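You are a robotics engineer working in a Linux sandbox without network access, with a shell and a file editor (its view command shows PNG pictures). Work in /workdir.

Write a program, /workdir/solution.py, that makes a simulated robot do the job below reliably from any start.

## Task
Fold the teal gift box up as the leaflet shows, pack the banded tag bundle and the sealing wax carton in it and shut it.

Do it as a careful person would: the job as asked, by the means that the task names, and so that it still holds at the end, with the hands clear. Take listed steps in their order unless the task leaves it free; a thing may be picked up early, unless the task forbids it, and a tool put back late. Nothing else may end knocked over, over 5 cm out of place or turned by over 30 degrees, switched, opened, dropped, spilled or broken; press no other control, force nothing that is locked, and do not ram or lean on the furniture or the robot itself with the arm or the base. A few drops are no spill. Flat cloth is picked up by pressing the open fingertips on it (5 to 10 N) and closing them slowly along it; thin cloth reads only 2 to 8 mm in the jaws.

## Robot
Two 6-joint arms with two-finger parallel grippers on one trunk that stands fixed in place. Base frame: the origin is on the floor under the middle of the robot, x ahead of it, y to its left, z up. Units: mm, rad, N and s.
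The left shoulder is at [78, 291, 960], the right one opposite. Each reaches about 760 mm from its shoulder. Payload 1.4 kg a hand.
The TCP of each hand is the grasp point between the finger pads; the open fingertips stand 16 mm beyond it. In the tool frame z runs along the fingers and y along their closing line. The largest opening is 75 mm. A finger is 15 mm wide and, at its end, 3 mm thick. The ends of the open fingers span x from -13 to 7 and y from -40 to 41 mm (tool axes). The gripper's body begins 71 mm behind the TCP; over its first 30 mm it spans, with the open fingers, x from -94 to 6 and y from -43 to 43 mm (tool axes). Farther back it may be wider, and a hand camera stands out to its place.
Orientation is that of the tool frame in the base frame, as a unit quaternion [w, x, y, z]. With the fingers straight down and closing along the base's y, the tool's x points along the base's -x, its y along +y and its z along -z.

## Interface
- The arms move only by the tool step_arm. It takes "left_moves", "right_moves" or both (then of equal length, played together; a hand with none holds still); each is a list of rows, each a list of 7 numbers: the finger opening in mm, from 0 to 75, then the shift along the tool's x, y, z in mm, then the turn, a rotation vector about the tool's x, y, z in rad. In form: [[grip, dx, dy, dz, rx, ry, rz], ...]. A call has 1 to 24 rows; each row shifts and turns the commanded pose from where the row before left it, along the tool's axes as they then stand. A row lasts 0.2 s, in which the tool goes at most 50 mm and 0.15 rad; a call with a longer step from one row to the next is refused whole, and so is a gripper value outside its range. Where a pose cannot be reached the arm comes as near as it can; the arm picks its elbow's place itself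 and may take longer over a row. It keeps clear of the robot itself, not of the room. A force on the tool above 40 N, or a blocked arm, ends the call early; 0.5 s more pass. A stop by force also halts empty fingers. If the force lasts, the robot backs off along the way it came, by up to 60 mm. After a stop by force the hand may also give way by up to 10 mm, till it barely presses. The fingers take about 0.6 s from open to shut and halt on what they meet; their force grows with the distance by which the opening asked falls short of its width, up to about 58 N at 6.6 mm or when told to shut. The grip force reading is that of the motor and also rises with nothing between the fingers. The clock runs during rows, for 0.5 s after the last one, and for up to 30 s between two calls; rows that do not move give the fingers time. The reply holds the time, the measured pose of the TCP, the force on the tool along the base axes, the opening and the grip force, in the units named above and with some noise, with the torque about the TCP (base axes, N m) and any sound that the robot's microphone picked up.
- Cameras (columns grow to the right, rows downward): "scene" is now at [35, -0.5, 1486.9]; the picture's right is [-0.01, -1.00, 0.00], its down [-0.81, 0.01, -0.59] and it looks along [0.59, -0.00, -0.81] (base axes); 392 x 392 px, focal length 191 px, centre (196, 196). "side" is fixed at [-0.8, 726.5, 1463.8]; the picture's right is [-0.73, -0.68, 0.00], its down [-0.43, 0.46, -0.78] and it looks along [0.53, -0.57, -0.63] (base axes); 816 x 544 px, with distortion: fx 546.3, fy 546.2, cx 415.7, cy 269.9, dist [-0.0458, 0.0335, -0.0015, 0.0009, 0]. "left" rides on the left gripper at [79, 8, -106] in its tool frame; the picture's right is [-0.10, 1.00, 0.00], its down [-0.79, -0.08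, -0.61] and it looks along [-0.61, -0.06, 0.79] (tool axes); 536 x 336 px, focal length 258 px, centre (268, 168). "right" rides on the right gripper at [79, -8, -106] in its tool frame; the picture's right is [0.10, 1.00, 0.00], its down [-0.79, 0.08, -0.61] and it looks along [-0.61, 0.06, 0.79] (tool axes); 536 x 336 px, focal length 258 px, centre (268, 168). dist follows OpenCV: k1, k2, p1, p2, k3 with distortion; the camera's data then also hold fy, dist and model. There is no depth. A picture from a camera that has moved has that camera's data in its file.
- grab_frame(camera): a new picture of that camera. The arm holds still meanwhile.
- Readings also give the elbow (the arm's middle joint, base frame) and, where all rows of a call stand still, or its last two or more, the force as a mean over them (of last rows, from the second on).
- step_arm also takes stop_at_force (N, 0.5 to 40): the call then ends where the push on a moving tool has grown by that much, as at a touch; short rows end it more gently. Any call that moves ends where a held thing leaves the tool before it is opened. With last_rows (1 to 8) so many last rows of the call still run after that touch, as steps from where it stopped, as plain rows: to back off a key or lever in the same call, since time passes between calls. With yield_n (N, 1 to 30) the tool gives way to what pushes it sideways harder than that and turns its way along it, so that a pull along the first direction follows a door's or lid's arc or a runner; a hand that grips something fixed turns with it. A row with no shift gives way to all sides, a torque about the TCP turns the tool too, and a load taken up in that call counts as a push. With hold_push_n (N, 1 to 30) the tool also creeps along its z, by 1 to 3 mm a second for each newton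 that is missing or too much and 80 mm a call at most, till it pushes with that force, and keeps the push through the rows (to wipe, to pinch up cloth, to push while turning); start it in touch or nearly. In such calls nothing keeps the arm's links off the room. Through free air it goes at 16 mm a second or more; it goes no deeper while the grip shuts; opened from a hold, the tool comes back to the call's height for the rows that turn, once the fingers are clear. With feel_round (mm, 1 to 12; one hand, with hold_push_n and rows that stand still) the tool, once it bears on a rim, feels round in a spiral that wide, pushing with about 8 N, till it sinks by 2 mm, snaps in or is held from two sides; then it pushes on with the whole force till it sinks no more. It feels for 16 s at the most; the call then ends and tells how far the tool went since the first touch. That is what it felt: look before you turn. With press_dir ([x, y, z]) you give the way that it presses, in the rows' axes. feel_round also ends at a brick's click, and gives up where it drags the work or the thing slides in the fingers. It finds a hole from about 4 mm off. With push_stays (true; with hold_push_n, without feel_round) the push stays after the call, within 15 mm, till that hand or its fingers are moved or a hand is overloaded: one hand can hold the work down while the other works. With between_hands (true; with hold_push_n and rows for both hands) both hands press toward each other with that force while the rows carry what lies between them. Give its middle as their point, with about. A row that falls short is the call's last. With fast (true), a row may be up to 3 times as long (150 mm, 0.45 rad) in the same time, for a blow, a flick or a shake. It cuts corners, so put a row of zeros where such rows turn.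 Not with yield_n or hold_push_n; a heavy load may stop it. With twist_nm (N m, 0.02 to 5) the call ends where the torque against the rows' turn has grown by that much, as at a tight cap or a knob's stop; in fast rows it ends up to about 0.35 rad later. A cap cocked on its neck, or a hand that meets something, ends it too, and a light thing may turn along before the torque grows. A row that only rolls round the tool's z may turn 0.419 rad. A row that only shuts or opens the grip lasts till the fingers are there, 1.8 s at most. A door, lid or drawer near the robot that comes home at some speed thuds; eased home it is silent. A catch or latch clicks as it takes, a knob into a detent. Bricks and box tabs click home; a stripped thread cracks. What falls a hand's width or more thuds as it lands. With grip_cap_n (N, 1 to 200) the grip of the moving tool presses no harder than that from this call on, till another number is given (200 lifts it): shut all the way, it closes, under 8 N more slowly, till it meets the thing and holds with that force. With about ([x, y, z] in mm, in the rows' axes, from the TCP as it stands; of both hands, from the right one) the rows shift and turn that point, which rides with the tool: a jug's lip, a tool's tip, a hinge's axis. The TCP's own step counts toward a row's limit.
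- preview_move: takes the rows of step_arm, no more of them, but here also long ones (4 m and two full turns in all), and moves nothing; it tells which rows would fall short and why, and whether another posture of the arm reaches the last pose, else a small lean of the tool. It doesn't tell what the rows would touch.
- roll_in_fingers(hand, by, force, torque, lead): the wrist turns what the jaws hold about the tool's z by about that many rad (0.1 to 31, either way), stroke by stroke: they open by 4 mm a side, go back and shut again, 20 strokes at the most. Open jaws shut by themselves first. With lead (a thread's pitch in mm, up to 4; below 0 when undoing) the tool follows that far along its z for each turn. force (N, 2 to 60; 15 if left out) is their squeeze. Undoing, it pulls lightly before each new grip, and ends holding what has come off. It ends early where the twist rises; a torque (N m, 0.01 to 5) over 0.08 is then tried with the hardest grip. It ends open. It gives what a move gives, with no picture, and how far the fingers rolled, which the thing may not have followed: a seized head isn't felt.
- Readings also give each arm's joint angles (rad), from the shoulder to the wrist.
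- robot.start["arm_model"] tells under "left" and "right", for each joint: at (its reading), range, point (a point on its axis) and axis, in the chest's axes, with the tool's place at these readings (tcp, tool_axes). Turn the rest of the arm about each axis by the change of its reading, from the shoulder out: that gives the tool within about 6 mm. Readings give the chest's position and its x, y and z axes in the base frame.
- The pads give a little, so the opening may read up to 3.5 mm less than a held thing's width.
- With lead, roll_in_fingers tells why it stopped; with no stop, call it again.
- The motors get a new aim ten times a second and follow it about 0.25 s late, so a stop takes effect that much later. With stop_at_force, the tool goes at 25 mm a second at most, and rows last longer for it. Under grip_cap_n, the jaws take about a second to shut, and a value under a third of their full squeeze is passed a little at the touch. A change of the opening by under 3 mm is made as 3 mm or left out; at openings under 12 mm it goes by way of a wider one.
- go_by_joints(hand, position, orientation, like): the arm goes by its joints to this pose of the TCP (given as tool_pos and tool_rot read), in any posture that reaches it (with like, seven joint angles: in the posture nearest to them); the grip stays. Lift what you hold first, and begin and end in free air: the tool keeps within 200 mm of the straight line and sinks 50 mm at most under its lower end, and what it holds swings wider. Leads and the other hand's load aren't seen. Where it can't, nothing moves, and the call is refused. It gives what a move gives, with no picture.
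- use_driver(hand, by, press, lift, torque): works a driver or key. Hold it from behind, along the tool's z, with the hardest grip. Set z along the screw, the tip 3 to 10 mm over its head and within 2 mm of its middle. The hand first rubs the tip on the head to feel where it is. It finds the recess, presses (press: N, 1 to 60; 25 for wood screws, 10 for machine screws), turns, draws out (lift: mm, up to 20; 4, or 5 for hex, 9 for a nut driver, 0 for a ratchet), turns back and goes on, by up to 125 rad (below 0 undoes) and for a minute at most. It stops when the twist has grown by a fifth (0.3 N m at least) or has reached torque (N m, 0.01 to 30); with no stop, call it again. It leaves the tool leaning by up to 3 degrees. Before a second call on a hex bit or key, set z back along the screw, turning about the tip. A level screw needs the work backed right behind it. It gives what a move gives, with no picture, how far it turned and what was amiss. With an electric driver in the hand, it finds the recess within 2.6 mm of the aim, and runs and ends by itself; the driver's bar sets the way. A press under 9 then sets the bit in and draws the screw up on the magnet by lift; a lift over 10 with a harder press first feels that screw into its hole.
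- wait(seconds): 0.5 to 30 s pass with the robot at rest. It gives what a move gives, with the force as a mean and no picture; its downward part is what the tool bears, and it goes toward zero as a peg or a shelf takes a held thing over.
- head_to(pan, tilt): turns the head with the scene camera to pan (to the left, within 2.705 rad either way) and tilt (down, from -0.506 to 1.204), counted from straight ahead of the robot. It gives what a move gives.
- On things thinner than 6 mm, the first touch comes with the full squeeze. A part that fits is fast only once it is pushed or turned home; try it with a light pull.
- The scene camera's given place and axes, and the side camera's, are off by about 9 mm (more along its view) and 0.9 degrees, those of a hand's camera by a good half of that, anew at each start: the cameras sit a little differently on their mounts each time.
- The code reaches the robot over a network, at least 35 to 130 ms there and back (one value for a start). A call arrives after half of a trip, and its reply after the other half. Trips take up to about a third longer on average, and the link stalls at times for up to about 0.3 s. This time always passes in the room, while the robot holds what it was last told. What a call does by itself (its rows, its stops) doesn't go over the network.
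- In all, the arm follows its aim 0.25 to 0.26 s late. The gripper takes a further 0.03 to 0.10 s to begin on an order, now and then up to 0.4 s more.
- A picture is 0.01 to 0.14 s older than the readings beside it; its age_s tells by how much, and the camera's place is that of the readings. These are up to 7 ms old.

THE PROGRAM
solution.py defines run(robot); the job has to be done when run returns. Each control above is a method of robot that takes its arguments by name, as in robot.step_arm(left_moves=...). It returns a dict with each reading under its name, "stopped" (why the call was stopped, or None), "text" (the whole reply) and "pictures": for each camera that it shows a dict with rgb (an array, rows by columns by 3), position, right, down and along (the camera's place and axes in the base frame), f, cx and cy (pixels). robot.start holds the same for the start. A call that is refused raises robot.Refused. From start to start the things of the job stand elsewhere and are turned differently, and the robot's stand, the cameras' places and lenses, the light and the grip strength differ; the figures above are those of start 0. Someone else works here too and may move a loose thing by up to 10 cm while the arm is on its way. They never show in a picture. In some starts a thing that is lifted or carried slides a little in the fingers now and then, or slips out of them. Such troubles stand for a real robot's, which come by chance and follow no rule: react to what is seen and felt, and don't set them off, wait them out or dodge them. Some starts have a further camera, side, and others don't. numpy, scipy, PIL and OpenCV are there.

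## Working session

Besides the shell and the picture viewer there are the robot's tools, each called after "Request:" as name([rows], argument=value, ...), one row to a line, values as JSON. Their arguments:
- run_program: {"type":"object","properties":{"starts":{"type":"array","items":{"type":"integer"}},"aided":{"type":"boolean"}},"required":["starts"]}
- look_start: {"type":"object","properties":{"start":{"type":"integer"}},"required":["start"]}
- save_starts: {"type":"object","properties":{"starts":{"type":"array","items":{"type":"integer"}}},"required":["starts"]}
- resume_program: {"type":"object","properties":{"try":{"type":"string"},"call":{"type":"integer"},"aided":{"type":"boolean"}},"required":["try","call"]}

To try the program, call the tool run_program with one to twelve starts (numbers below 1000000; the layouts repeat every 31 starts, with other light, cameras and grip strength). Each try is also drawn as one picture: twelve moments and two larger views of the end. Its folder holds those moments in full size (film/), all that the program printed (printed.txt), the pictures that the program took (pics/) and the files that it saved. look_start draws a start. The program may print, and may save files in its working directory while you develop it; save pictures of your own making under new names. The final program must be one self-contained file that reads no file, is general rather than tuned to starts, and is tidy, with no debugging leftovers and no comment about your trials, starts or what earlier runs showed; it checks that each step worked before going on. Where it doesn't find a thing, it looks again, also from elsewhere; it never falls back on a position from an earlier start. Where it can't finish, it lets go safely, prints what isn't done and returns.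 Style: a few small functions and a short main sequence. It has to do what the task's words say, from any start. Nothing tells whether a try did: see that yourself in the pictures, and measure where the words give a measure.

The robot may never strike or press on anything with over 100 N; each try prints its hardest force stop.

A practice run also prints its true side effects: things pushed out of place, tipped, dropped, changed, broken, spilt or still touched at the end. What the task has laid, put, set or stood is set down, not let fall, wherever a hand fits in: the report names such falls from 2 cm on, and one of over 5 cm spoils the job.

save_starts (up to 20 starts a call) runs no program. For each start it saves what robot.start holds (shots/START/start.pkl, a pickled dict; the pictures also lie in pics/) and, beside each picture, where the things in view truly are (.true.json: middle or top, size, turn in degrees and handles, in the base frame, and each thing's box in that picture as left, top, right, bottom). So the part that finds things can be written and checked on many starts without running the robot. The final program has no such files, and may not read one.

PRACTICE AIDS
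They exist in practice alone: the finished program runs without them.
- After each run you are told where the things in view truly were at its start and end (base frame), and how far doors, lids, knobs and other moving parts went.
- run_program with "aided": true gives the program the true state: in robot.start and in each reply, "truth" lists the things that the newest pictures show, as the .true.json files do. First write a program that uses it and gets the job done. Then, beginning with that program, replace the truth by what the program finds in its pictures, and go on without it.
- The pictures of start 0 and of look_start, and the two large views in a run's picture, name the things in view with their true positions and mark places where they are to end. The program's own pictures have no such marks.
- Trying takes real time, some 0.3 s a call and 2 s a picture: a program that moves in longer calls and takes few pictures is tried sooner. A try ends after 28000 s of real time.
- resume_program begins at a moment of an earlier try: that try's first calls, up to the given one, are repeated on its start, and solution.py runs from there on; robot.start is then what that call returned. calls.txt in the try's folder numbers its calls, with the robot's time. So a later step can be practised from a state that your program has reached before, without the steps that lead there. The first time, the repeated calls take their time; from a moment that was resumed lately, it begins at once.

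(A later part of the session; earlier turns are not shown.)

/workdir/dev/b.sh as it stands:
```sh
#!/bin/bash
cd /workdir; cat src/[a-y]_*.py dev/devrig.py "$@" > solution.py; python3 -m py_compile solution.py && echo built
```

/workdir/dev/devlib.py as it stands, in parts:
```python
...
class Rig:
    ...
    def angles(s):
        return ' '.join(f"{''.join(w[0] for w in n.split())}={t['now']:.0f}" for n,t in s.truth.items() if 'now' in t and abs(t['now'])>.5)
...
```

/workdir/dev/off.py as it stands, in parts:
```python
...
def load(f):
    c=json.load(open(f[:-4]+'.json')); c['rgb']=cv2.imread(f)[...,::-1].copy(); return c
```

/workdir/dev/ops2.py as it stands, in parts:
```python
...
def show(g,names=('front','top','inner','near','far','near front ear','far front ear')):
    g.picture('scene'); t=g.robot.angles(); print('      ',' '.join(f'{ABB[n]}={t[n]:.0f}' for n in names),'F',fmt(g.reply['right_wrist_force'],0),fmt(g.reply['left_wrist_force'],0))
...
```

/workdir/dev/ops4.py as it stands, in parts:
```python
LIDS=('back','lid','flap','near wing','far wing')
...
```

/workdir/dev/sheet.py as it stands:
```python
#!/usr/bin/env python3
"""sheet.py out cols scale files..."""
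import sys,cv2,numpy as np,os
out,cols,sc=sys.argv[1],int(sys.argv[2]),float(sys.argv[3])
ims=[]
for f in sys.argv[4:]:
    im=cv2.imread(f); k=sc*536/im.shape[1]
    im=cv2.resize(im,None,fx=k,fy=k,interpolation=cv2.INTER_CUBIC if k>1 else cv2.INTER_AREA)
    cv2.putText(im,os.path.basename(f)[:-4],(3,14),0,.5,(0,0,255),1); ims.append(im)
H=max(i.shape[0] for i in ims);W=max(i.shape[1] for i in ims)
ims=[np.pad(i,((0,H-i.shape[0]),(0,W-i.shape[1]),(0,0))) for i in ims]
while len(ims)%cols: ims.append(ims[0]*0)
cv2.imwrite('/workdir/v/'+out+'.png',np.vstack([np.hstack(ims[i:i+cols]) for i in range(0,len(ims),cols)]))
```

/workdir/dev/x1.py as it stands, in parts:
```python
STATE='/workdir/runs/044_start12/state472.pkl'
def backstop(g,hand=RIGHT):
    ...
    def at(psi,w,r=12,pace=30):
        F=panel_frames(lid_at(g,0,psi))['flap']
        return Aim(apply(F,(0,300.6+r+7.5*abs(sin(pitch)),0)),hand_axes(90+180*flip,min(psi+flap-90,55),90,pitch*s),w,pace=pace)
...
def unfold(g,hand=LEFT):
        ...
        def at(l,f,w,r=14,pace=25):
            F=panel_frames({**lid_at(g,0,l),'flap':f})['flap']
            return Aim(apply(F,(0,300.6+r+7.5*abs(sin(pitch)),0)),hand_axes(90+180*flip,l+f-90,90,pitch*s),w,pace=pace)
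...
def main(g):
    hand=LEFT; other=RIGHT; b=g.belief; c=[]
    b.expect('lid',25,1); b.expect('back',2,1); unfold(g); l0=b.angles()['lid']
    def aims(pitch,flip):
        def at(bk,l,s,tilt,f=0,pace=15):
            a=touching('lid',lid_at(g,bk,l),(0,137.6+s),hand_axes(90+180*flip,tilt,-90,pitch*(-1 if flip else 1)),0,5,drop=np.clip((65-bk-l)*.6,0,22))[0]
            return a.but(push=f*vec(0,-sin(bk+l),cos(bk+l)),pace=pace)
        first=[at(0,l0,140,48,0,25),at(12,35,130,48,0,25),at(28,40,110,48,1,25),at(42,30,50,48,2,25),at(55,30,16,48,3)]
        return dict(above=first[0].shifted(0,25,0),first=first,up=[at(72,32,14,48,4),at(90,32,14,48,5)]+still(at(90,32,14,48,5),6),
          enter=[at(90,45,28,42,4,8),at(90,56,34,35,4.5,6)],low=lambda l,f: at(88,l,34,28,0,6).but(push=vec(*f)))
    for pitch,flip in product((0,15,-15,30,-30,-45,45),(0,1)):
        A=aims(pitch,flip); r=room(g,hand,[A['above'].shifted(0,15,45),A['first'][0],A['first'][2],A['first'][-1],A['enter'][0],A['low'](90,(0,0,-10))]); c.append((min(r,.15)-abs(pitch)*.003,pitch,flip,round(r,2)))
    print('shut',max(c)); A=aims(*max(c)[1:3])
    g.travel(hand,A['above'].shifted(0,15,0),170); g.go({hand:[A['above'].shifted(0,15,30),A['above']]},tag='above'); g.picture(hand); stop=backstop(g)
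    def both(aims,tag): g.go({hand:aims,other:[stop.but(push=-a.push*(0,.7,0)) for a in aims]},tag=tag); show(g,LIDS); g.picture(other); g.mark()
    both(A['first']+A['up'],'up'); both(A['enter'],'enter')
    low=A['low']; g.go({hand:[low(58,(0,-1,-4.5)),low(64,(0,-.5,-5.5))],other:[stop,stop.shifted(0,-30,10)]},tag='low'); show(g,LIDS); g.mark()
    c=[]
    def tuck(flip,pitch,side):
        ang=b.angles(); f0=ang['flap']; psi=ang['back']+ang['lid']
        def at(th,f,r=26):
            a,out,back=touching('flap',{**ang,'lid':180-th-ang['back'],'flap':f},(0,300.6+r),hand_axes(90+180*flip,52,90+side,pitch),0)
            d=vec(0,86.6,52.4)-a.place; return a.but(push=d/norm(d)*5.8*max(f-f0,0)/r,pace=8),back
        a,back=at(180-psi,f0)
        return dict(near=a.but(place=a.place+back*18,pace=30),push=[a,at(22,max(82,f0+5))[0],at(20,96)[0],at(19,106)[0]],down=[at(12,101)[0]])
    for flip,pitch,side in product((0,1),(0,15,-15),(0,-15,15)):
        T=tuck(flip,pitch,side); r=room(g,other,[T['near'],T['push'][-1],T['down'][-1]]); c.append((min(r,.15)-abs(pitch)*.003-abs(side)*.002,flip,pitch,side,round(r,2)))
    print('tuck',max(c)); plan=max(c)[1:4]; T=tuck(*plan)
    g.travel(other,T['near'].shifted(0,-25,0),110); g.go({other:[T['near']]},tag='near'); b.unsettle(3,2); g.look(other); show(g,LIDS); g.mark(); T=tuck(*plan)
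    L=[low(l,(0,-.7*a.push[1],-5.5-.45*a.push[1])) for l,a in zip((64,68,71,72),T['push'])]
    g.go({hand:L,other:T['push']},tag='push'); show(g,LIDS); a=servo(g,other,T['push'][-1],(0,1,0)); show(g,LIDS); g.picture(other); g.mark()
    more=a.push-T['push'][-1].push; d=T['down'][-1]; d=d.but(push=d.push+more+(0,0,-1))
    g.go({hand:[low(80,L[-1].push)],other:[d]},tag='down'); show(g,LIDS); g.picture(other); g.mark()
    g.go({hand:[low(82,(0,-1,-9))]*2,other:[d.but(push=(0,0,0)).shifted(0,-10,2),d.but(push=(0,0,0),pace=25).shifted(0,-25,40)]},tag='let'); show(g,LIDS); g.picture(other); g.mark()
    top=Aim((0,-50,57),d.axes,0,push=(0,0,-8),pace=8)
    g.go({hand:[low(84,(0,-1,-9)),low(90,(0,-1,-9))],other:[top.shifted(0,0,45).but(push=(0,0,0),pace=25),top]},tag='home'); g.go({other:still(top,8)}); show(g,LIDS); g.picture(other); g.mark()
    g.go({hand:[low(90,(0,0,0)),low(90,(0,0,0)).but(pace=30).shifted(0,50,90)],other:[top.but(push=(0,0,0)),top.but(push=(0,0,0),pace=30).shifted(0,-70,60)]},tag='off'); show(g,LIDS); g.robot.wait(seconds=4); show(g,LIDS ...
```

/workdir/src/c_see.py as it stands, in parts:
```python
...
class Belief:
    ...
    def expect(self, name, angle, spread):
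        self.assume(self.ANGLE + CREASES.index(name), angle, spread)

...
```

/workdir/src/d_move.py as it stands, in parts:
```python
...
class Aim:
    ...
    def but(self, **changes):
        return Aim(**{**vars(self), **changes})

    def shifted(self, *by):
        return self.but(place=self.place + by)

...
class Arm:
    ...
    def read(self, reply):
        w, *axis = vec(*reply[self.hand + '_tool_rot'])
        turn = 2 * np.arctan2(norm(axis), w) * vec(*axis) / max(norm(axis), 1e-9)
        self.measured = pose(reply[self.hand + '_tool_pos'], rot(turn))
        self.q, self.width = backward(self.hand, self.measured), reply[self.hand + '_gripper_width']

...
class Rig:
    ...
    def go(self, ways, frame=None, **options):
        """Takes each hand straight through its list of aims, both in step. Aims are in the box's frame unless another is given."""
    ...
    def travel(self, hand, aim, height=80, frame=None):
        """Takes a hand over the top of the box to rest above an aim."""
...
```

```bash
cd /workdir; sed -i "s/^    c=\[\]$/    c=[]; b.expect('back',88,3); b.expect('lid',64,4)/" dev/x1.py; grep -n "b.expect('back',88" dev/x1.py; dev/b.sh dev/ops0.py dev/ops1.py dev/ops2.py dev/ops3.py dev/ops4.py dev/x1.py; PRE="
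_u=unfold
def unfold(g):
    _u(g); g.belief.expect('flap',62,1)
" python3 dev/fake.py 12 2>&1 | grep -v "back=\|MARK"
```

```text
3:    c=[]; b.expect('back',88,3); b.expect('lid',64,4)
71:    c=[]; b.expect('back',88,3); b.expect('lid',64,4)
built
(0.09, -20, 0, np.float64(0.33))
476 9s un l e[-0 1 0] g0 
shut (0.06, -30, 0, np.float64(0.34))
482 16s above l e[-1 -5 -3] g0 
real 0
Traceback (most recent call last):
  File "/workdir/dev/fake.py", line 36, in <module>
    run(f)
    ~~~^^^
  File "solution.py", line 800, in run
  File "solution.py", line 1297, in main
  File "solution.py", line 1233, in backstop
NameError: name 'b' is not defined
```

```bash
cd /workdir; sed -i "3s/.*/    c=[]/" dev/x1.py; dev/b.sh dev/ops0.py dev/ops1.py dev/ops2.py dev/ops3.py dev/ops4.py dev/x1.py; PRE="
_u=unfold
def unfold(g):
    _u(g); g.belief.expect('flap',62,1)
" python3 dev/fake.py 12 2>&1 | grep -v "back=\|MARK"
```

```text
built
(0.09, -20, 0, np.float64(0.33))
476 9s un l e[-0 1 0] g0 
shut (0.06, -30, 0, np.float64(0.34))
482 16s above l e[-1 -5 -3] g0 
backstop (0.15, 1, 45, 0)
487 22s stop r e[-1 1 -5] g70 
488 27s up l e[-16 -16 -3] g0 r e[0 17 6] g70 
491 29s enter l e[-20 -8 -10] g0 r e[-0 10 1] g70 
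494 31s low l e[-26 2 -25] g0 r e[-1 -2 -0] g70 
tuck (0.15, 0, 0, 0, np.float64(0.55))
498 35s near r e[0 2 -3] g0 
500 38s push l e[-51 -21 -32] g0 r e[-6 29 14] g0 
502 38s servo r e[-5 19 5] g0 
503 39s servo r e[-3 10 -3] g0 
504 40s servo r e[-3 3 -9] g0 
507 41s down l e[-51 -21 -32] g0 r e[-5 -5 -13] g0 
510 42s let l e[-41 4 -36] g0 r e[-3 -2 2] g0 
513 44s home l e[-41 4 -36] g0 r e[-19 -27 -57] g0 
517 48s off l e[1 0 7] g0 r e[-3 -2 1] g0 
real 1
```

Request:
resume_program(try="044_start12", call=472, aided=true)

```text
start 12: the program ran to its end; ended at 940 s after 54 calls; force stops 0; side effects: none; picture: runs/046_start12/film.png
truly, at the start (base frame, mm): teal gift box middle [427.0, 179.0, 751.0], turned 8.0 degrees; banded tag bundle middle [447.0, -126.0, 764.0], turned 102.0 degrees; teal gift box inside top [426.0, 181.0, 753.0], turned 8.0 degrees; sealing wax carton middle [348.0, -142.0, 764.0], turned 95.0 degrees; teal gift box left side middle [308.0, 161.0, 751.0], turned to 0.0 degrees (shut 90.0, open 0.0); teal gift box left front ear middle [325.0, 50.0, 751.0], turned to -0.0 degrees (shut 90.0, open 0.0); teal gift box left back ear middle [292.0, 272.0, 751.0], turned to 0.0 degrees (shut 90.0, open 0.0); teal gift box front wall middle [443.0, 68.0, 751.0], turned to -0.0 degrees (shut 90.0, open 0.0); teal gift box back wall middle [410.0, 290.0, 751.0], turned to 0.0 degrees (shut 90.0, open 0.0); teal gift box wall top middle [447.0, 39.0, 751.0], turned to -0.0 degrees (shut 90.0, open 0.0); teal gift box inner wall middle [452.0, 11.0, 751.0], turned to 0.0 degrees (shut 90.0, open 0.0); teal gift box left lid wing middle [286.0, 383.0, 751.0], turned to 0.0 degrees (shut 90.0, open 0.0); teal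 gift box right side middle [545.0, 196.0, 751.0], turned to 0.0 degrees (shut 90.0, open 0.0); teal gift box lid middle [395.0, 396.0, 751.0], turned to 0.0 degrees (shut 90.0, open 0.0); teal gift box right front ear middle [561.0, 85.0, 751.0], turned to -0.0 degrees (shut 90.0, open 0.0); teal gift box right back ear middle [529.0, 307.0, 751.0], turned to 0.0 degrees (shut 90.0, open 0.0)
truly, at the end (base frame, mm): teal gift box middle [434.0, 104.0, 751.0], turned -7.0 degrees; banded tag bundle middle [447.0, -126.0, 764.0], turned 102.0 degrees; teal gift box inside top [434.0, 105.0, 753.0], turned -7.0 degrees; sealing wax carton middle [348.0, -142.0, 764.0], turned 95.0 degrees; teal gift box lid middle [447.0, 204.0, 870.0], turned to 53.2 degrees (shut 90.0, open 0.0); teal gift box lid flap middle [442.0, 165.0, 946.0], turned to 85.6 degrees (shut 90.0, open 0.0); teal gift box wall top middle [424.0, 21.0, 803.0], turned to 87.5 degrees (shut 90.0, open 0.0); teal gift box left lid wing middle [354.0, 196.0, 869.0], turned to 86.2 degrees (shut 90.0, open 0.0); teal gift box front wall middle [423.0, 18.0, 777.0], turned to 89.4 degrees (shut 90.0, open 0.0); teal gift box inner wall middle [424.0, 25.0, 778.0], turned to 91.7 degrees (shut 90.0, open 0.0); teal gift box right lid wing middle [531.0, 173.0, 869.0], turned to 96.0 degrees (shut 90.0, open 0.0); teal gift box back wall middle [447.0, 206.0, 771.0], turned to 49.7 degrees (shut 90.0, open 0.0); teal gift box left back ear middle [380.0, 195.0, 777.0], turned to 88.9 degrees (shut 90.0, open 0.0); teal gift box right back ear middle [510.0, 179.0, 777.0], turned to 87.8 degrees (shut 90.0, open 0.0); small order board middle [398.0, -134.0, 753.0], turned 99.0 degrees; teal gift box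 left side middle [341.0, 116.0, 777.0], turned to 89.5 degrees (shut 90.0, open 0.0)
truly, parts that move: teal gift box left side turns from 90 (shut) to 0 (open) degrees: 0 at the start, 0 to 89.5 on the way, 89.5 at the end; teal gift box left front ear turns from 90 (shut) to 0 (open) degrees: -0 at the start, -0 to -0 on the way, -0 at the end; teal gift box left back ear turns from 90 (shut) to 0 (open) degrees: 0 at the start, 0 to 90.1 on the way, 88.9 at the end; teal gift box front wall turns from 90 (shut) to 0 (open) degrees: -0 at the start, -0 to 90.5 on the way, 89.4 at the end; teal gift box back wall turns from 90 (shut) to 0 (open) degrees: 0 at the start, 0 to 90.5 on the way, 49.7 at the end; teal gift box wall top turns from 90 (shut) to 0 (open) degrees: -0 at the start, -0 to 87.6 on the way, 87.5 at the end; teal gift box inner wall turns from 90 (shut) to 0 (open) degrees: 0 at the start, 0 to 91.7 on the way, 91.7 at the end; teal gift box left lid wing turns from 90 (shut) to 0 (open) degrees: 0 at the start, 0 to 88 on the way, 86.2 at the end
(0.09, -20, 0, np.float64(0.33))
474 882s pinch l e[-3 0 -2] g2 back=2 lid=24 flap=104
476 889s un l e[-2 4 -0] g2 lid=18 flap=38
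       back=2 lid=18 flap=38 nw=86 fw=96 F [-1 -2 9] [2 1 0]
       back=2 lid=23 flap=65 nw=86 fw=96 F [0 -2 9] [-3 -2 -3]
MARK 481 
shut (0.06, -30, 0, np.float64(0.33))
483 896s above l e[-1 -1 1] g0 lid=23 flap=65
backstop (0.15, 1, 45, 0)
489 904s stop r e[-1 -1 -0] g70 back=5
491 910s up l e[-6 -10 -2] g0 r e[-0 1 -0] g70 back=90 lid=43 fbe=90 box[436 122 -7]
       back=90 lid=43 flap=66 nw=86 fw=96 F [-4 -4 1] [2 2 -1]
MARK 493 
494 913s enter l e[-6 6 -9] g0 r e[-1 -1 -1] g70 lid=47 flap=70
       back=90 lid=47 flap=70 nw=86 fw=96 F [-3 -4 1] [4 5 0]
MARK 496 
497 915s low l e[-7 5 -8] g0 r e[0 -1 -2] g70 lid=54
       back=90 lid=54 flap=70 nw=88 fw=96 F [5 4 -2] [1 4 6]
MARK 498 
tuck (0.15, 0, 0, 0, np.float64(0.56))
501 919s near r e[-1 -0 0] g0 
  502 look r 56/144 BAD d[0.0 0.0 0.0]
       back=90 lid=54 flap=70 nw=88 fw=96 F [-6 -4 2] [2 1 6]
MARK 503 
504 922s push l e[-9 5 -9] g0 r e[-2 12 6] g0 lid=68 flap=142 box[436 116 -8]
       back=90 lid=68 flap=142 nw=88 fw=96 F [-4 -5 0] [1 7 11]
506 923s servo r e[-2 12 5] g0 flap=140
507 924s servo r e[-2 7 0] g0 flap=135 box[435 110 -7]
508 925s servo r e[-3 3 -3] g0 flap=130
       back=90 lid=67 flap=130 nw=88 fw=96 F [-2 -1 2] [1 5 10]
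MARK 510 
511 926s down l e[-10 -5 -7] g0 r e[-3 -5 -11] g0 nw=88 lid=77 flap=120 box[434 105 -7]
       back=90 lid=77 flap=120 nw=88 fw=96 F [-6 -2 1] [0 6 11]
MARK 513 
514 928s let l e[-10 -3 -8] g0 r e[1 1 0] g0 lid=82 flap=96
       back=90 lid=82 flap=96 nw=88 fw=96 F [4 2 -1] [-2 1 10]
MARK 516 
517 931s home l e[-10 -2 -7] g0 r e[-5 -9 -11] g0 lid=92 flap=89
       back=90 lid=92 flap=88 nw=88 fw=96 F [-2 -3 9] [-1 2 10]
MARK 520 
521 935s off l e[0 -2 -3] g0 r e[0 1 -1] g0 back=50 lid=53 fbe=88 flap=86
       back=50 lid=53 flap=86 nw=86 fw=96 F [5 3 -2] [1 -1 -4]
       back=50 lid=53 flap=86 nw=86 fw=96 F [5 3 -2] [1 -1 -4]
MARK 526 
real 347
```

```bash
cd /workdir; python3 - <<'EOF'
s=open('dev/x1.py').read()
s=s.replace("044_start12/state472","046_start12/state503")
a=s.index("    b.expect('lid',25,1); b.expect('back',2,1); unfold(g)"); 
s=s.replace("    b.expect('lid',25,1); b.expect('back',2,1); unfold(g); l0=b.angles()['lid']","    l0=23; b.expect('flap',70,1)")
i=s.index("    g.travel(hand,A['above'].shifted(0,15,0),170)"); j=s.index("    c=[]; b.expect('back',88,3)")
s=s[:i]+"    low=A['low']\n"+s[j:]
s=s.replace("b.expect('back',88,3); b.expect('lid',64,4)","b.expect('back',90,1); b.expect('lid',54,1)")
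i=s.index("    g.travel(other,T['near']"); j=s.index("    L=[low")
s=s[:i]+s[j:]
s=s.replace("5.8*max(f-f0,0)/r","2.4*max(f-f0,0)/r").replace("at(19,106)[0]]","at(19,102)[0]]").replace("at(20,96)","at(20,93)").replace("at(12,101)","at(12,98)")
s=s.replace("L=[low(l,(0,-.7*a.push[1],-5.5-.45*a.push[1])) for l,a in zip((64,68,71,72),T['push'])]","L=[low(l,(0,-.5*a.push[1],-6.5-.6*a.push[1])) for l,a in zip((64,70,73,74),T['push'])]")
s=s.replace("g.go({hand:L,other:T['push']},tag='push'); show(g,LIDS);","[(g.go({hand:[l],other:[t]},tag='push'),show(g,LIDS)) for l,t in zip(L,T['push'])];")
open('dev/x1.py','w').write(s)
EOF
dev/b.sh dev/ops0.py dev/ops1.py dev/ops2.py dev/ops3.py dev/ops4.py dev/x1.py; python3 dev/fake.py 12 2>&1 | grep -v "back=\|MARK"
```

```text
built
shut (0.06, -30, 0, np.float64(0.33))
tuck (0.15, 0, 0, 0, np.float64(0.56))
504 1s push l e[-26 6 -27] g0 r e[1 3 -2] g0 
506 3s push l e[-34 4 -32] g0 r e[-2 0 -4] g0 
508 4s push l e[-37 2 -33] g0 r e[-2 7 -0] g0 
510 4s push l e[-39 1 -35] g0 r e[-0 11 3] g0 
512 5s servo r e[0 4 -3] g0 
513 6s servo r e[0 1 -5] g0 
516 7s down l e[-39 1 -35] g0 r e[-3 -7 -13] g0 
519 8s let l e[-42 4 -37] g0 r e[-1 -2 3] g0 
522 10s home l e[-42 4 -37] g0 r e[-18 -27 -55] g0 
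526 14s off l e[0 -0 6] g0 r e[-1 -2 3] g0 
real 0
```

Request:
resume_program(try="046_start12", call=503, aided=true)

```text
start 12: the program ran to its end; ended at 942 s after 29 calls; force stops 0; side effects: none; picture: runs/047_start12/film.png
truly, at the start (base frame, mm): teal gift box middle [427.0, 179.0, 751.0], turned 8.0 degrees; banded tag bundle middle [447.0, -126.0, 764.0], turned 102.0 degrees; teal gift box inside top [426.0, 181.0, 753.0], turned 8.0 degrees; sealing wax carton middle [348.0, -142.0, 764.0], turned 95.0 degrees; teal gift box left side middle [308.0, 161.0, 751.0], turned to 0.0 degrees (shut 90.0, open 0.0); teal gift box left front ear middle [325.0, 50.0, 751.0], turned to -0.0 degrees (shut 90.0, open 0.0); teal gift box left back ear middle [292.0, 272.0, 751.0], turned to 0.0 degrees (shut 90.0, open 0.0); teal gift box front wall middle [443.0, 68.0, 751.0], turned to -0.0 degrees (shut 90.0, open 0.0); teal gift box back wall middle [410.0, 290.0, 751.0], turned to 0.0 degrees (shut 90.0, open 0.0); teal gift box wall top middle [447.0, 39.0, 751.0], turned to -0.0 degrees (shut 90.0, open 0.0); teal gift box inner wall middle [452.0, 11.0, 751.0], turned to 0.0 degrees (shut 90.0, open 0.0); teal gift box left lid wing middle [286.0, 383.0, 751.0], turned to 0.0 degrees (shut 90.0, open 0.0); teal gift box right side middle [545.0, 196.0, 751.0], turned to 0.0 degrees (shut 90.0, open 0.0); teal gift box lid middle [395.0, 396.0, 751.0], turned to 0.0 degrees (shut 90.0, open 0.0); teal gift box right front ear middle [561.0, 85.0, 751.0], turned to -0.0 degrees (shut 90.0, open 0.0); teal gift box right back ear middle [529.0, 307.0, 751.0], turned to 0.0 degrees (shut 90.0, open 0.0)
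truly, at the end (base frame, mm): teal gift box middle [436.0, 114.0, 751.0], turned -8.0 degrees; banded tag bundle middle [447.0, -126.0, 764.0], turned 102.0 degrees; teal gift box inside top [437.0, 115.0, 753.0], turned -8.0 degrees; sealing wax carton middle [348.0, -142.0, 764.0], turned 95.0 degrees; teal gift box lid middle [451.0, 219.0, 870.0], turned to 50.7 degrees (shut 90.0, open 0.0); teal gift box lid flap middle [447.0, 191.0, 966.0], turned to 35.5 degrees (shut 90.0, open 0.0); teal gift box wall top middle [425.0, 31.0, 803.0], turned to 87.5 degrees (shut 90.0, open 0.0); teal gift box left lid wing middle [358.0, 212.0, 870.0], turned to 86.2 degrees (shut 90.0, open 0.0); teal gift box front wall middle [424.0, 27.0, 777.0], turned to 89.5 degrees (shut 90.0, open 0.0); teal gift box right lid wing middle [535.0, 187.0, 870.0], turned to 96.0 degrees (shut 90.0, open 0.0); teal gift box back wall middle [451.0, 216.0, 771.0], turned to 48.8 degrees (shut 90.0, open 0.0); teal gift box left back ear middle [383.0, 205.0, 777.0], turned to 89.2 degrees (shut 90.0, open 0.0); teal gift box right back ear middle [513.0, 188.0, 777.0], turned to 87.8 degrees (shut 90.0, open 0.0); small order board middle [398.0, -134.0, 753.0], turned 99.0 degrees; teal gift box left side middle [343.0, 126.0, 777.0], turned to 89.5 degrees (shut 90.0, open 0.0); teal gift box right side middle [530.0, 101.0, 777.0], turned to 89.2 degrees (shut 90.0, open 0.0)
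truly, parts that move: teal gift box left side turns from 90 (shut) to 0 (open) degrees: 0 at the start, 0 to 89.5 on the way, 89.5 at the end; teal gift box left front ear turns from 90 (shut) to 0 (open) degrees: -0 at the start, -0 to -0 on the way, -0 at the end; teal gift box left back ear turns from 90 (shut) to 0 (open) degrees: 0 at the start, 0 to 90.1 on the way, 89.2 at the end; teal gift box front wall turns from 90 (shut) to 0 (open) degrees: -0 at the start, -0 to 90.5 on the way, 89.5 at the end; teal gift box back wall turns from 90 (shut) to 0 (open) degrees: 0 at the start, 0 to 90.5 on the way, 48.8 at the end; teal gift box wall top turns from 90 (shut) to 0 (open) degrees: -0 at the start, -0 to 87.6 on the way, 87.5 at the end; teal gift box inner wall turns from 90 (shut) to 0 (open) degrees: 0 at the start, 0 to 0 on the way, 0 at the end; teal gift box left lid wing turns from 90 (shut) to 0 (open) degrees: 0 at the start, 0 to 87.9 on the way, 86.2 at the end
shut (0.06, -30, 0, np.float64(0.33))
tuck (0.15, 0, 0, 0, np.float64(0.56))
504 921s push l e[-9 10 -10] g0 r e[1 1 1] g0 lid=60
       back=90 lid=60 flap=70 nw=88 fw=96 F [-7 -4 0] [-3 3 6]
506 923s push l e[-9 9 -11] g0 r e[-1 2 1] g0 nw=88 lid=73
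       back=90 lid=73 flap=71 nw=88 fw=96 F [-1 -2 2] [-1 3 7]
508 924s push l e[-9 10 -10] g0 r e[-3 -1 -1] g0 lid=76 flap=78
       back=90 lid=76 flap=78 nw=88 fw=96 F [-3 -4 2] [0 5 10]
510 925s push l e[-9 11 -10] g0 r e[-3 -4 -0] g0 lid=78 flap=74
       back=90 lid=78 flap=74 nw=88 fw=96 F [-3 -6 4] [-3 4 11]
512 926s servo r e[-3 -4 0] g0 
513 927s servo r e[-3 -3 -1] g0 
514 928s servo r e[-3 -3 -1] g0 
       back=89 lid=79 flap=73 nw=88 fw=96 F [-4 -8 3] [-3 6 11]
MARK 516 
517 929s down l e[-9 13 -9] g0 r e[-3 -1 8] g0 back=88 lid=85 flap=59
       back=88 lid=85 flap=59 nw=88 fw=96 F [-0 -6 6] [-2 5 11]
MARK 519 
520 930s let l e[-9 11 -8] g0 r e[-0 0 1] g0 back=90 lid=83
       back=90 lid=83 flap=58 nw=88 fw=96 F [4 2 -2] [-2 6 12]
MARK 522 
523 933s home l e[-9 12 -5] g0 r e[-4 -4 -3] g0 lid=88 flap=3
       back=90 lid=88 flap=3 nw=88 fw=96 F [-3 -2 10] [-4 6 14]
MARK 526 
527 937s off l e[-1 -2 -1] g0 r e[-0 1 -1] g0 back=54 lid=53 fbe=88 flap=36 box[436 114 -8]
       back=50 lid=51 flap=36 nw=86 fw=96 F [6 3 -2] [0 -1 -2]
       back=49 lid=51 flap=36 nw=86 fw=96 F [6 3 -2] [0 -1 -2]
MARK 532 
real 113
```

```bash
cd /workdir; python3 - <<'EOF'
s=open('dev/x1.py').read()
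s=s.replace("push=[a,at(22,max(82,f0+5))[0],at(20,93)[0],at(19,102)[0]],down=[at(12,98)[0]]","push=[a,at(31,max(85,f0+5))[0],at(29,97)[0],at(28,106)[0]],down=[at(20,105)[0],at(12,101)[0]]")
s=s.replace("2.4*max","3*max")
s=s.replace("L=[low(l,(0,-.5*a.push[1],-6.5-.6*a.push[1])) for l,a in zip((64,70,73,74),T['push'])]","L=[low(l,(0,-.5*a.push[1],-5.5-.2*a.push[1])) for l,a in zip((62,63,65,66),T['push'])]")
s=s.replace("    g.go({hand:[low(80,L[-1].push)],other:[d]},tag='down')","    g.go({hand:[low(72,L[-1].push+(0,0,-1))],other:[T['down'][0].but(push=T['down'][0].push+more)]},tag='down'); show(g,LIDS)\n    g.go({hand:[low(80,L[-1].push+(0,0,-2))],other:[d]},tag='down')")
open('dev/x1.py','w').write(s)
EOF
dev/b.sh dev/ops0.py dev/ops1.py dev/ops2.py dev/ops3.py dev/ops4.py dev/x1.py; python3 dev/fake.py 12 2>&1 | grep -v "back=\|MARK" | tail -3
```

```text
built
524 11s home l e[-42 4 -37] g0 r e[-18 -27 -55] g0 
528 15s off l e[0 -0 6] g0 r e[-1 -2 3] g0 
real 0
```

Request:
resume_program(try="046_start12", call=503, aided=true)

```text
start 12: the program ran to its end; ended at 941 s after 28 calls; force stops 0; side effects: none; picture: runs/048_start12/film.png
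truly, at the start (base frame, mm): teal gift box middle [427.0, 179.0, 751.0], turned 8.0 degrees; banded tag bundle middle [447.0, -126.0, 764.0], turned 102.0 degrees; teal gift box inside top [426.0, 181.0, 753.0], turned 8.0 degrees; sealing wax carton middle [348.0, -142.0, 764.0], turned 95.0 degrees; teal gift box left side middle [308.0, 161.0, 751.0], turned to 0.0 degrees (shut 90.0, open 0.0); teal gift box left front ear middle [325.0, 50.0, 751.0], turned to -0.0 degrees (shut 90.0, open 0.0); teal gift box left back ear middle [292.0, 272.0, 751.0], turned to 0.0 degrees (shut 90.0, open 0.0); teal gift box front wall middle [443.0, 68.0, 751.0], turned to -0.0 degrees (shut 90.0, open 0.0); teal gift box back wall middle [410.0, 290.0, 751.0], turned to 0.0 degrees (shut 90.0, open 0.0); teal gift box wall top middle [447.0, 39.0, 751.0], turned to -0.0 degrees (shut 90.0, open 0.0); teal gift box inner wall middle [452.0, 11.0, 751.0], turned to 0.0 degrees (shut 90.0, open 0.0); teal gift box left lid wing middle [286.0, 383.0, 751.0], turned to 0.0 degrees (shut 90.0, open 0.0); teal gift box right side middle [545.0, 196.0, 751.0], turned to 0.0 degrees (shut 90.0, open 0.0); teal gift box lid middle [395.0, 396.0, 751.0], turned to 0.0 degrees (shut 90.0, open 0.0); teal gift box right front ear middle [561.0, 85.0, 751.0], turned to -0.0 degrees (shut 90.0, open 0.0); teal gift box right back ear middle [529.0, 307.0, 751.0], turned to 0.0 degrees (shut 90.0, open 0.0)
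truly, at the end (base frame, mm): teal gift box middle [437.0, 114.0, 752.0], turned -8.0 degrees; banded tag bundle middle [447.0, -126.0, 764.0], turned 102.0 degrees; sealing wax carton middle [348.0, -142.0, 764.0], turned 95.0 degrees; teal gift box wall top middle [425.0, 31.0, 803.0], turned to 87.5 degrees (shut 90.0, open 0.0); teal gift box lid flap middle [426.0, 40.0, 790.0], turned to 89.5 degrees (shut 90.0, open 0.0); teal gift box front wall middle [425.0, 28.0, 777.0], turned to 89.4 degrees (shut 90.0, open 0.0); teal gift box back wall middle [449.0, 201.0, 777.0], turned to 87.3 degrees (shut 90.0, open 0.0); teal gift box lid middle [438.0, 121.0, 807.0], turned to 89.6 degrees (shut 90.0, open 0.0); small order board middle [398.0, -134.0, 753.0], turned 99.0 degrees; teal gift box left lid wing middle [348.0, 130.0, 787.0], turned to 87.9 degrees (shut 90.0, open 0.0); teal gift box left side middle [343.0, 127.0, 777.0], turned to 89.5 degrees (shut 90.0, open 0.0); teal gift box right side middle [530.0, 101.0, 777.0], turned to 89.5 degrees (shut 90.0, open 0.0); leaflet middle [759.0, 169.0, 883.0], turned -90.0 degrees
truly, parts that move: teal gift box left side turns from 90 (shut) to 0 (open) degrees: 0 at the start, 0 to 89.5 on the way, 89.5 at the end; teal gift box left front ear turns from 90 (shut) to 0 (open) degrees: -0 at the start, -0 to -0 on the way, -0 at the end; teal gift box left back ear turns from 90 (shut) to 0 (open) degrees: 0 at the start, 0 to 0 on the way, 0 at the end; teal gift box front wall turns from 90 (shut) to 0 (open) degrees: -0 at the start, -0 to 89.4 on the way, 89.4 at the end; teal gift box back wall turns from 90 (shut) to 0 (open) degrees: 0 at the start, 0 to 90.5 on the way, 87.3 at the end; teal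 gift box wall top turns from 90 (shut) to 0 (open) degrees: -0 at the start, -0 to 87.5 on the way, 87.5 at the end; teal gift box inner wall turns from 90 (shut) to 0 (open) degrees: 0 at the start, 0 to 91.7 on the way, 91.7 at the end; teal gift box left lid wing turns from 90 (shut) to 0 (open) degrees: 0 at the start, 0 to 88 on the way, 87.9 at the end
shut (0.06, -30, 0, np.float64(0.33))
tuck (0.15, 0, 0, 0, np.float64(0.56))
504 921s push l e[-9 8 -10] g0 r e[1 2 2] g0 lid=57 box[435 118 -8]
       back=90 lid=57 flap=70 nw=88 fw=96 F [-6 -3 0] [-4 3 4]
506 922s push l e[-9 7 -10] g0 r e[0 2 3] g0 lid=60 flap=87
       back=90 lid=60 flap=87 nw=88 fw=96 F [-1 -1 3] [-5 3 6]
508 923s push l e[-9 8 -10] g0 r e[-1 1 1] g0 flap=103
       back=90 lid=61 flap=103 nw=88 fw=96 F [-2 -2 3] [-1 4 7]
510 924s push l e[-9 7 -9] g0 r e[-3 2 -1] g0 lid=62 flap=116
       back=90 lid=62 flap=116 nw=88 fw=96 F [-4 -5 2] [1 5 8]
       back=90 lid=62 flap=116 nw=88 fw=96 F [-4 -5 2] [1 5 8]
MARK 513 
514 926s down l e[-9 9 -7] g0 r e[-2 6 3] g0 lid=64 flap=119
       back=90 lid=64 flap=119 nw=88 fw=96 F [-5 -3 2] [-1 5 9]
516 927s down l e[-9 9 -7] g0 r e[-3 4 -2] g0 nw=88 lid=76
       back=90 lid=76 flap=119 nw=88 fw=96 F [0 -0 2] [-1 5 13]
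MARK 518 
519 929s let l e[-9 9 -10] g0 r e[-0 -1 -2] g0 lid=91 flap=90
       back=90 lid=91 flap=90 nw=88 fw=96 F [0 2 -2] [-0 4 12]
MARK 521 
522 932s home l e[-9 10 -6] g0 r e[-5 -8 -11] g0 
       back=90 lid=92 flap=88 nw=88 fw=96 F [-2 -3 9] [-2 4 13]
MARK 525 
526 936s off l e[-2 -1 -3] g0 r e[0 -0 -0] g0 back=87 box[437 114 -8]
       back=87 lid=90 flap=90 nw=88 fw=96 F [4 2 -2] [1 -1 -4]
       back=87 lid=90 flap=90 nw=88 fw=96 F [4 2 -2] [1 -1 -4]
MARK 531 
real 121
```

```bash
cd /workdir
cp dev/x1.py dev/x_tuck.py; python3 - <<'EOF'
import pickle,numpy as np
L=pickle.load(open('v/layouts.pkl','rb'))
print(L[0])
for s,d in sorted(L.items(),key=lambda x:x[1]['box'][0]):
    it=np.array(d['items']); r=np.hypot(it[:,0]-60,it[:,1]+300); h=np.degrees(np.arctan2(it[:,1]+300,it[:,0]-60))
    print(s,np.round(d['box']).astype(int),'edge',np.round(d['edge'],1),'items',it[:,:2].round().astype(int).tolist(),np.round(d['yaws']).astype(int),'r',r.round(),'h',h.round(),'leaf',np.round(d['leaf']))
EOF
tail -25 runs/024_start12/printed.txt
```

```text
{'box': (488.0, 198.0, -12.0), 'edge': (362, np.float64(-0.04999999999999982)), 'items': (array([ 687., -248.]), array([ 644., -157.])), 'yaws': (28.0, 21.0), 'leaf': np.float64(742.0)}
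6 [330 215  -9] edge [196.  -0.] items [[405, -114], [348, -197]] [149 142] r [392. 306.] h [28. 20.] leaf 646.0
20 [365 286  32] edge [194.  -0.] items [[547, -63], [512, -157]] [163 156] r [542. 474.] h [26. 18.] leaf 518.0
10 [367  62 -22] edge [188.  -0.] items [[513, -303], [537, -206]] [-11 -18] r [453. 486.] h [-0. 11.] leaf 484.0
13 [380 128   9] edge [210.   0.] items [[536, -221], [531, -121]] [ 6 -1] r [483. 504.] h [ 9. 21.] leaf 546.0
4 [383 219   9] edge [ 2.68e+02 -1.00e-01] items [[605, -25], [533, -95]] [137 130] r [610. 516.] h [27. 23.] leaf 710.0
24 [392 138  36] edge [178.  -0.] items [[478, -210], [424, -294]] [150 143] r [428. 364.] h [12.  1.] leaf 612.0
30 [395 179  14] edge [202.  -0.] items [[471, -174], [536, -98]] [-37 -44] r [430. 517.] h [17. 23.] leaf 588.0
2 [399 111  20] edge [238.  -0.] items [[461, -191], [453, -291]] [178 171] r [416. 393.] h [15.  1.] leaf 534.0
9 [402 113  22] edge [194.  -0.] items [[328, -292], [341, -193]] [ -4 -11] r [268. 301.] h [ 2. 21.] leaf 554.0
3 [408 242  26] edge [230.  -0.] items [[555, -130], [495, -210]] [146 139] r [523. 444.] h [19. 12.] leaf 532.0
28 [414 118 -26] edge [ 2.38e+02 -1.00e-01] items [[479, -286], [551, -217]] [-43 -50] r [419. 498.] h [ 2. 10.] leaf 516.0
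22 [418  69  -9] edge [ 2.44e+02 -1.00e-01] items [[502, -235], [588, -185]] [-57 -64] r [447. 540.] h [ 8. 12.] leaf 632.0
12 [427 179   8] edge [204.  -0.] items [[447, -126], [348, -142]] [102  95] r [424. 328.] h [24. 29.] leaf 652.0
29 [431  63   7] edge [198.   0.] items [[380, -225], [463, -281]] [-121 -128] r [329. 403.] h [13.  3.] leaf 632.0
18 [441 126 -10] edge [ 2.74e+02 -1.00e-01] items [[511, -158], [536, -255]] [-163 -170] r [473. 478.] h [17.  5.] leaf 606.0
17 [442 141 -17] edge [ 2.78e+02 -1.00e-01] items [[632, -139], [543, -184]] [120 113] r [594. 497.] h [16. 14.] leaf 656.0
15 [457 164  -6] edge [ 3.06e+02 -1.00e-01] items [[485, -157], [547, -234]] [-138 -145] r [448. 491.] h [19.  8.] leaf 742.0
7 [462 159  30] edge [ 2.54e+02 -1.00e-01] items [[579, -235], [581, -135]] [ 2 -5] r [523. 547.] h [ 7. 18.] leaf 580.0
8 [465 165  24] edge [182.   0.] items [[377, -291], [390, -192]] [ -4 -11] r [317. 347.] h [ 2. 18.] leaf 614.0
1 [469 169 -18] edge [ 2.9e+02 -1.0e-01] items [[564, -96], [494, -167]] [139 132] r [544. 454.] h [22. 17.] leaf 704.0
5 [475 209  36] edge [244.  -0.] items [[375, -126], [449, -194]] [-130 -137] r [360. 403.] h [29. 15.] leaf 640.0
19 [483 162  39] edge [ 2.88e+02 -1.00e-01] items [[586, -178], [668, -235]] [-122 -129] r [540. 611.] h [13.  6.] leaf 730.0
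0 [488 198 -12] edge [362.  -0.] items [[687, -248], [644, -157]] [28 21] r [629. 601.] h [ 5. 14.] leaf 742.0
11 [498 227  -1] edge [ 3.1e+02 -1.0e-01] items [[496, -69], [464, -164]] [165 158] r [493. 426.] h [28. 19.] leaf 724.0
14 [499 108   5] edge [ 3.46e+02 -1.00e-01] items [[751, -150], [653, -127]] [80 73] r [707. 618.] h [12. 16.] leaf 516.0
16 [499 264  17] edge [258.  -0.] items [[566, -94], [542, 3]] [17 10] r [546. 569.] h [22. 32.] leaf 528.0
21 [504 113   2] edge [ 3.02e+02 -1.00e-01] items [[595, -272], [498, -297]] [107 100] r [536. 438.] h [3. 0.] leaf 722.0
27 [520 132  34] edge [ 3.38e+02 -1.00e-01] items [[654, -155], [554, -168]] [100  93] r [611. 511.] h [14. 15.] leaf 696.0
26 [525 158  22] edge [340.  -0.] items [[604, -166], [506, -149]] [83 76] r [560. 471.] h [14. 19.] leaf 606.0
23 [534 102  20] edge [ 4.e+02 -1.e-01] items [[604, -312], [585, -214]] [14  7] r [544. 532.] h [-1.  9.] leaf 840.0
25 [538 129  25] edge [328.  -0.] items [[557, -242], [606, -329]] [-147 -154] r [500. 547.] h [ 7. -3.] leaf 682.0
133 279s inner (0, 0, 1, 30, 52) w67 g65/14 F23 a0 | tilt g17/0 F4 a1 ffe=62 box[414 195 8]
138 294s inner (0, 0, 1, 30, 52) w67 g66/10 F23 a0 | tilt g35/0 F4 a5 top=4 far=71 ffe=55 box[413 210 7]
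143 308s inner (0, 0, 1, 30, 52) w67 g66/12 F22 a5 | tilt g44/9 F7 a39 top=8 inner=2 box[411 220 7]
MARK 143 
roll (0, -30, 0, np.float64(0.15810072862721003), np.float64(21.636610445153735))
hold (0, 40) (0, 15, -50) r0.47 c35 G61
  149 look r 1/121 BAD d[0.0 0.0 0.0]
151 319s land r e[-12 -15 -9] g0 
152 321s under r e[-10 -26 -16] g0 
153 323s up r e[-4 13 16] g0 nfe=85 front=79 top=14 inner=5 far=66 ffe=85 box[413 244 12]
154 324s up ff[1.3 3.2 -4.7] r e[-3 1 3] g0 nfe=80 front=68 top=11 ffe=79
155 325s up ff[2.1 2.8 -5.5] r e[-7 -17 -26] g0 nfe=68 front=44 ffe=65
156 326s up ff[4.1 8.0 2.4] r e[4 11 5] g0 nfe=83 front=75 ffe=82
MARK 156 
158 328s open r e[-12 4 -2] g48 top=13
160 330s lean r e[-13 -2 -12] g48 nfe=93 front=90 ffe=93
162 333s level r e[-13 6 2] g48 near=66 nfe=142 front=106 top=26 inner=10 far=64 ffe=137
164 335s down r e[-11 18 18] g33 near=60 nfe=152 front=111 top=40 far=60 ffe=151
166 338s shut r e[-6 37 32] g0 near=50 nfe=157 front=120 inner=4 far=49 ffe=157
168 339s off r e[-6 -6 -4] g40 near=60 nfe=97 front=88 top=30 far=57 ffe=98
173 347s nfe=90 front=75 ffe=89 box[411 257 11]
MARK 173 
real 456
```

```bash
cd /workdir; cat dev/o.py; ls runs/*/look*.pkl | awk -F/ '{print $2}' | sort | uniq -c | tr '\n' ';'; cat > dev/dump.py <<'EOF'
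import sys,pickle,cv2
for f in sys.argv[1:]:
    d=pickle.load(open(f,'rb')); p=d['picture']; n='/tmp/'+f.split('/')[-2][:3]+'_'+f[-7:-4]+p['name'][0]+'.png'; cv2.imwrite(n,p['rgb'][...,::-1]); print(n)
EOF
python3 dev/sheet.py s1 3 0.9 $(python3 dev/dump.py $(ls runs/03[5-9]*/look*.pkl | awk 'NR%4==1' | head -12))
```

```text
import sys,json,glob
for _f in sorted(glob.glob('/workdir/src/[a-y]_*.py'))+['/workdir/dev/devrig.py']: exec(compile(open(_f).read(),_f,'exec'))
np.set_printoptions(linewidth=200,suppress=True,precision=2)
     16 017_start30;     11 018_start30;     21 020_start12;     25 021_start12;     24 021_start43;     24 021_start74;     17 022_start12;     14 022_start43;     15 022_start74;     11 023_start12;      6 024_start12;     12 025_start12;      1 026_start12;      1 027_start12;      2 034_start12;     12 035_start12;      4 036_start12;      4 037_start12;     10 038_start12;     11 039_start12;      6 040_start12;      1 043_start12;      3 044_start12;      1 045_start12;      3 046_start12;
```

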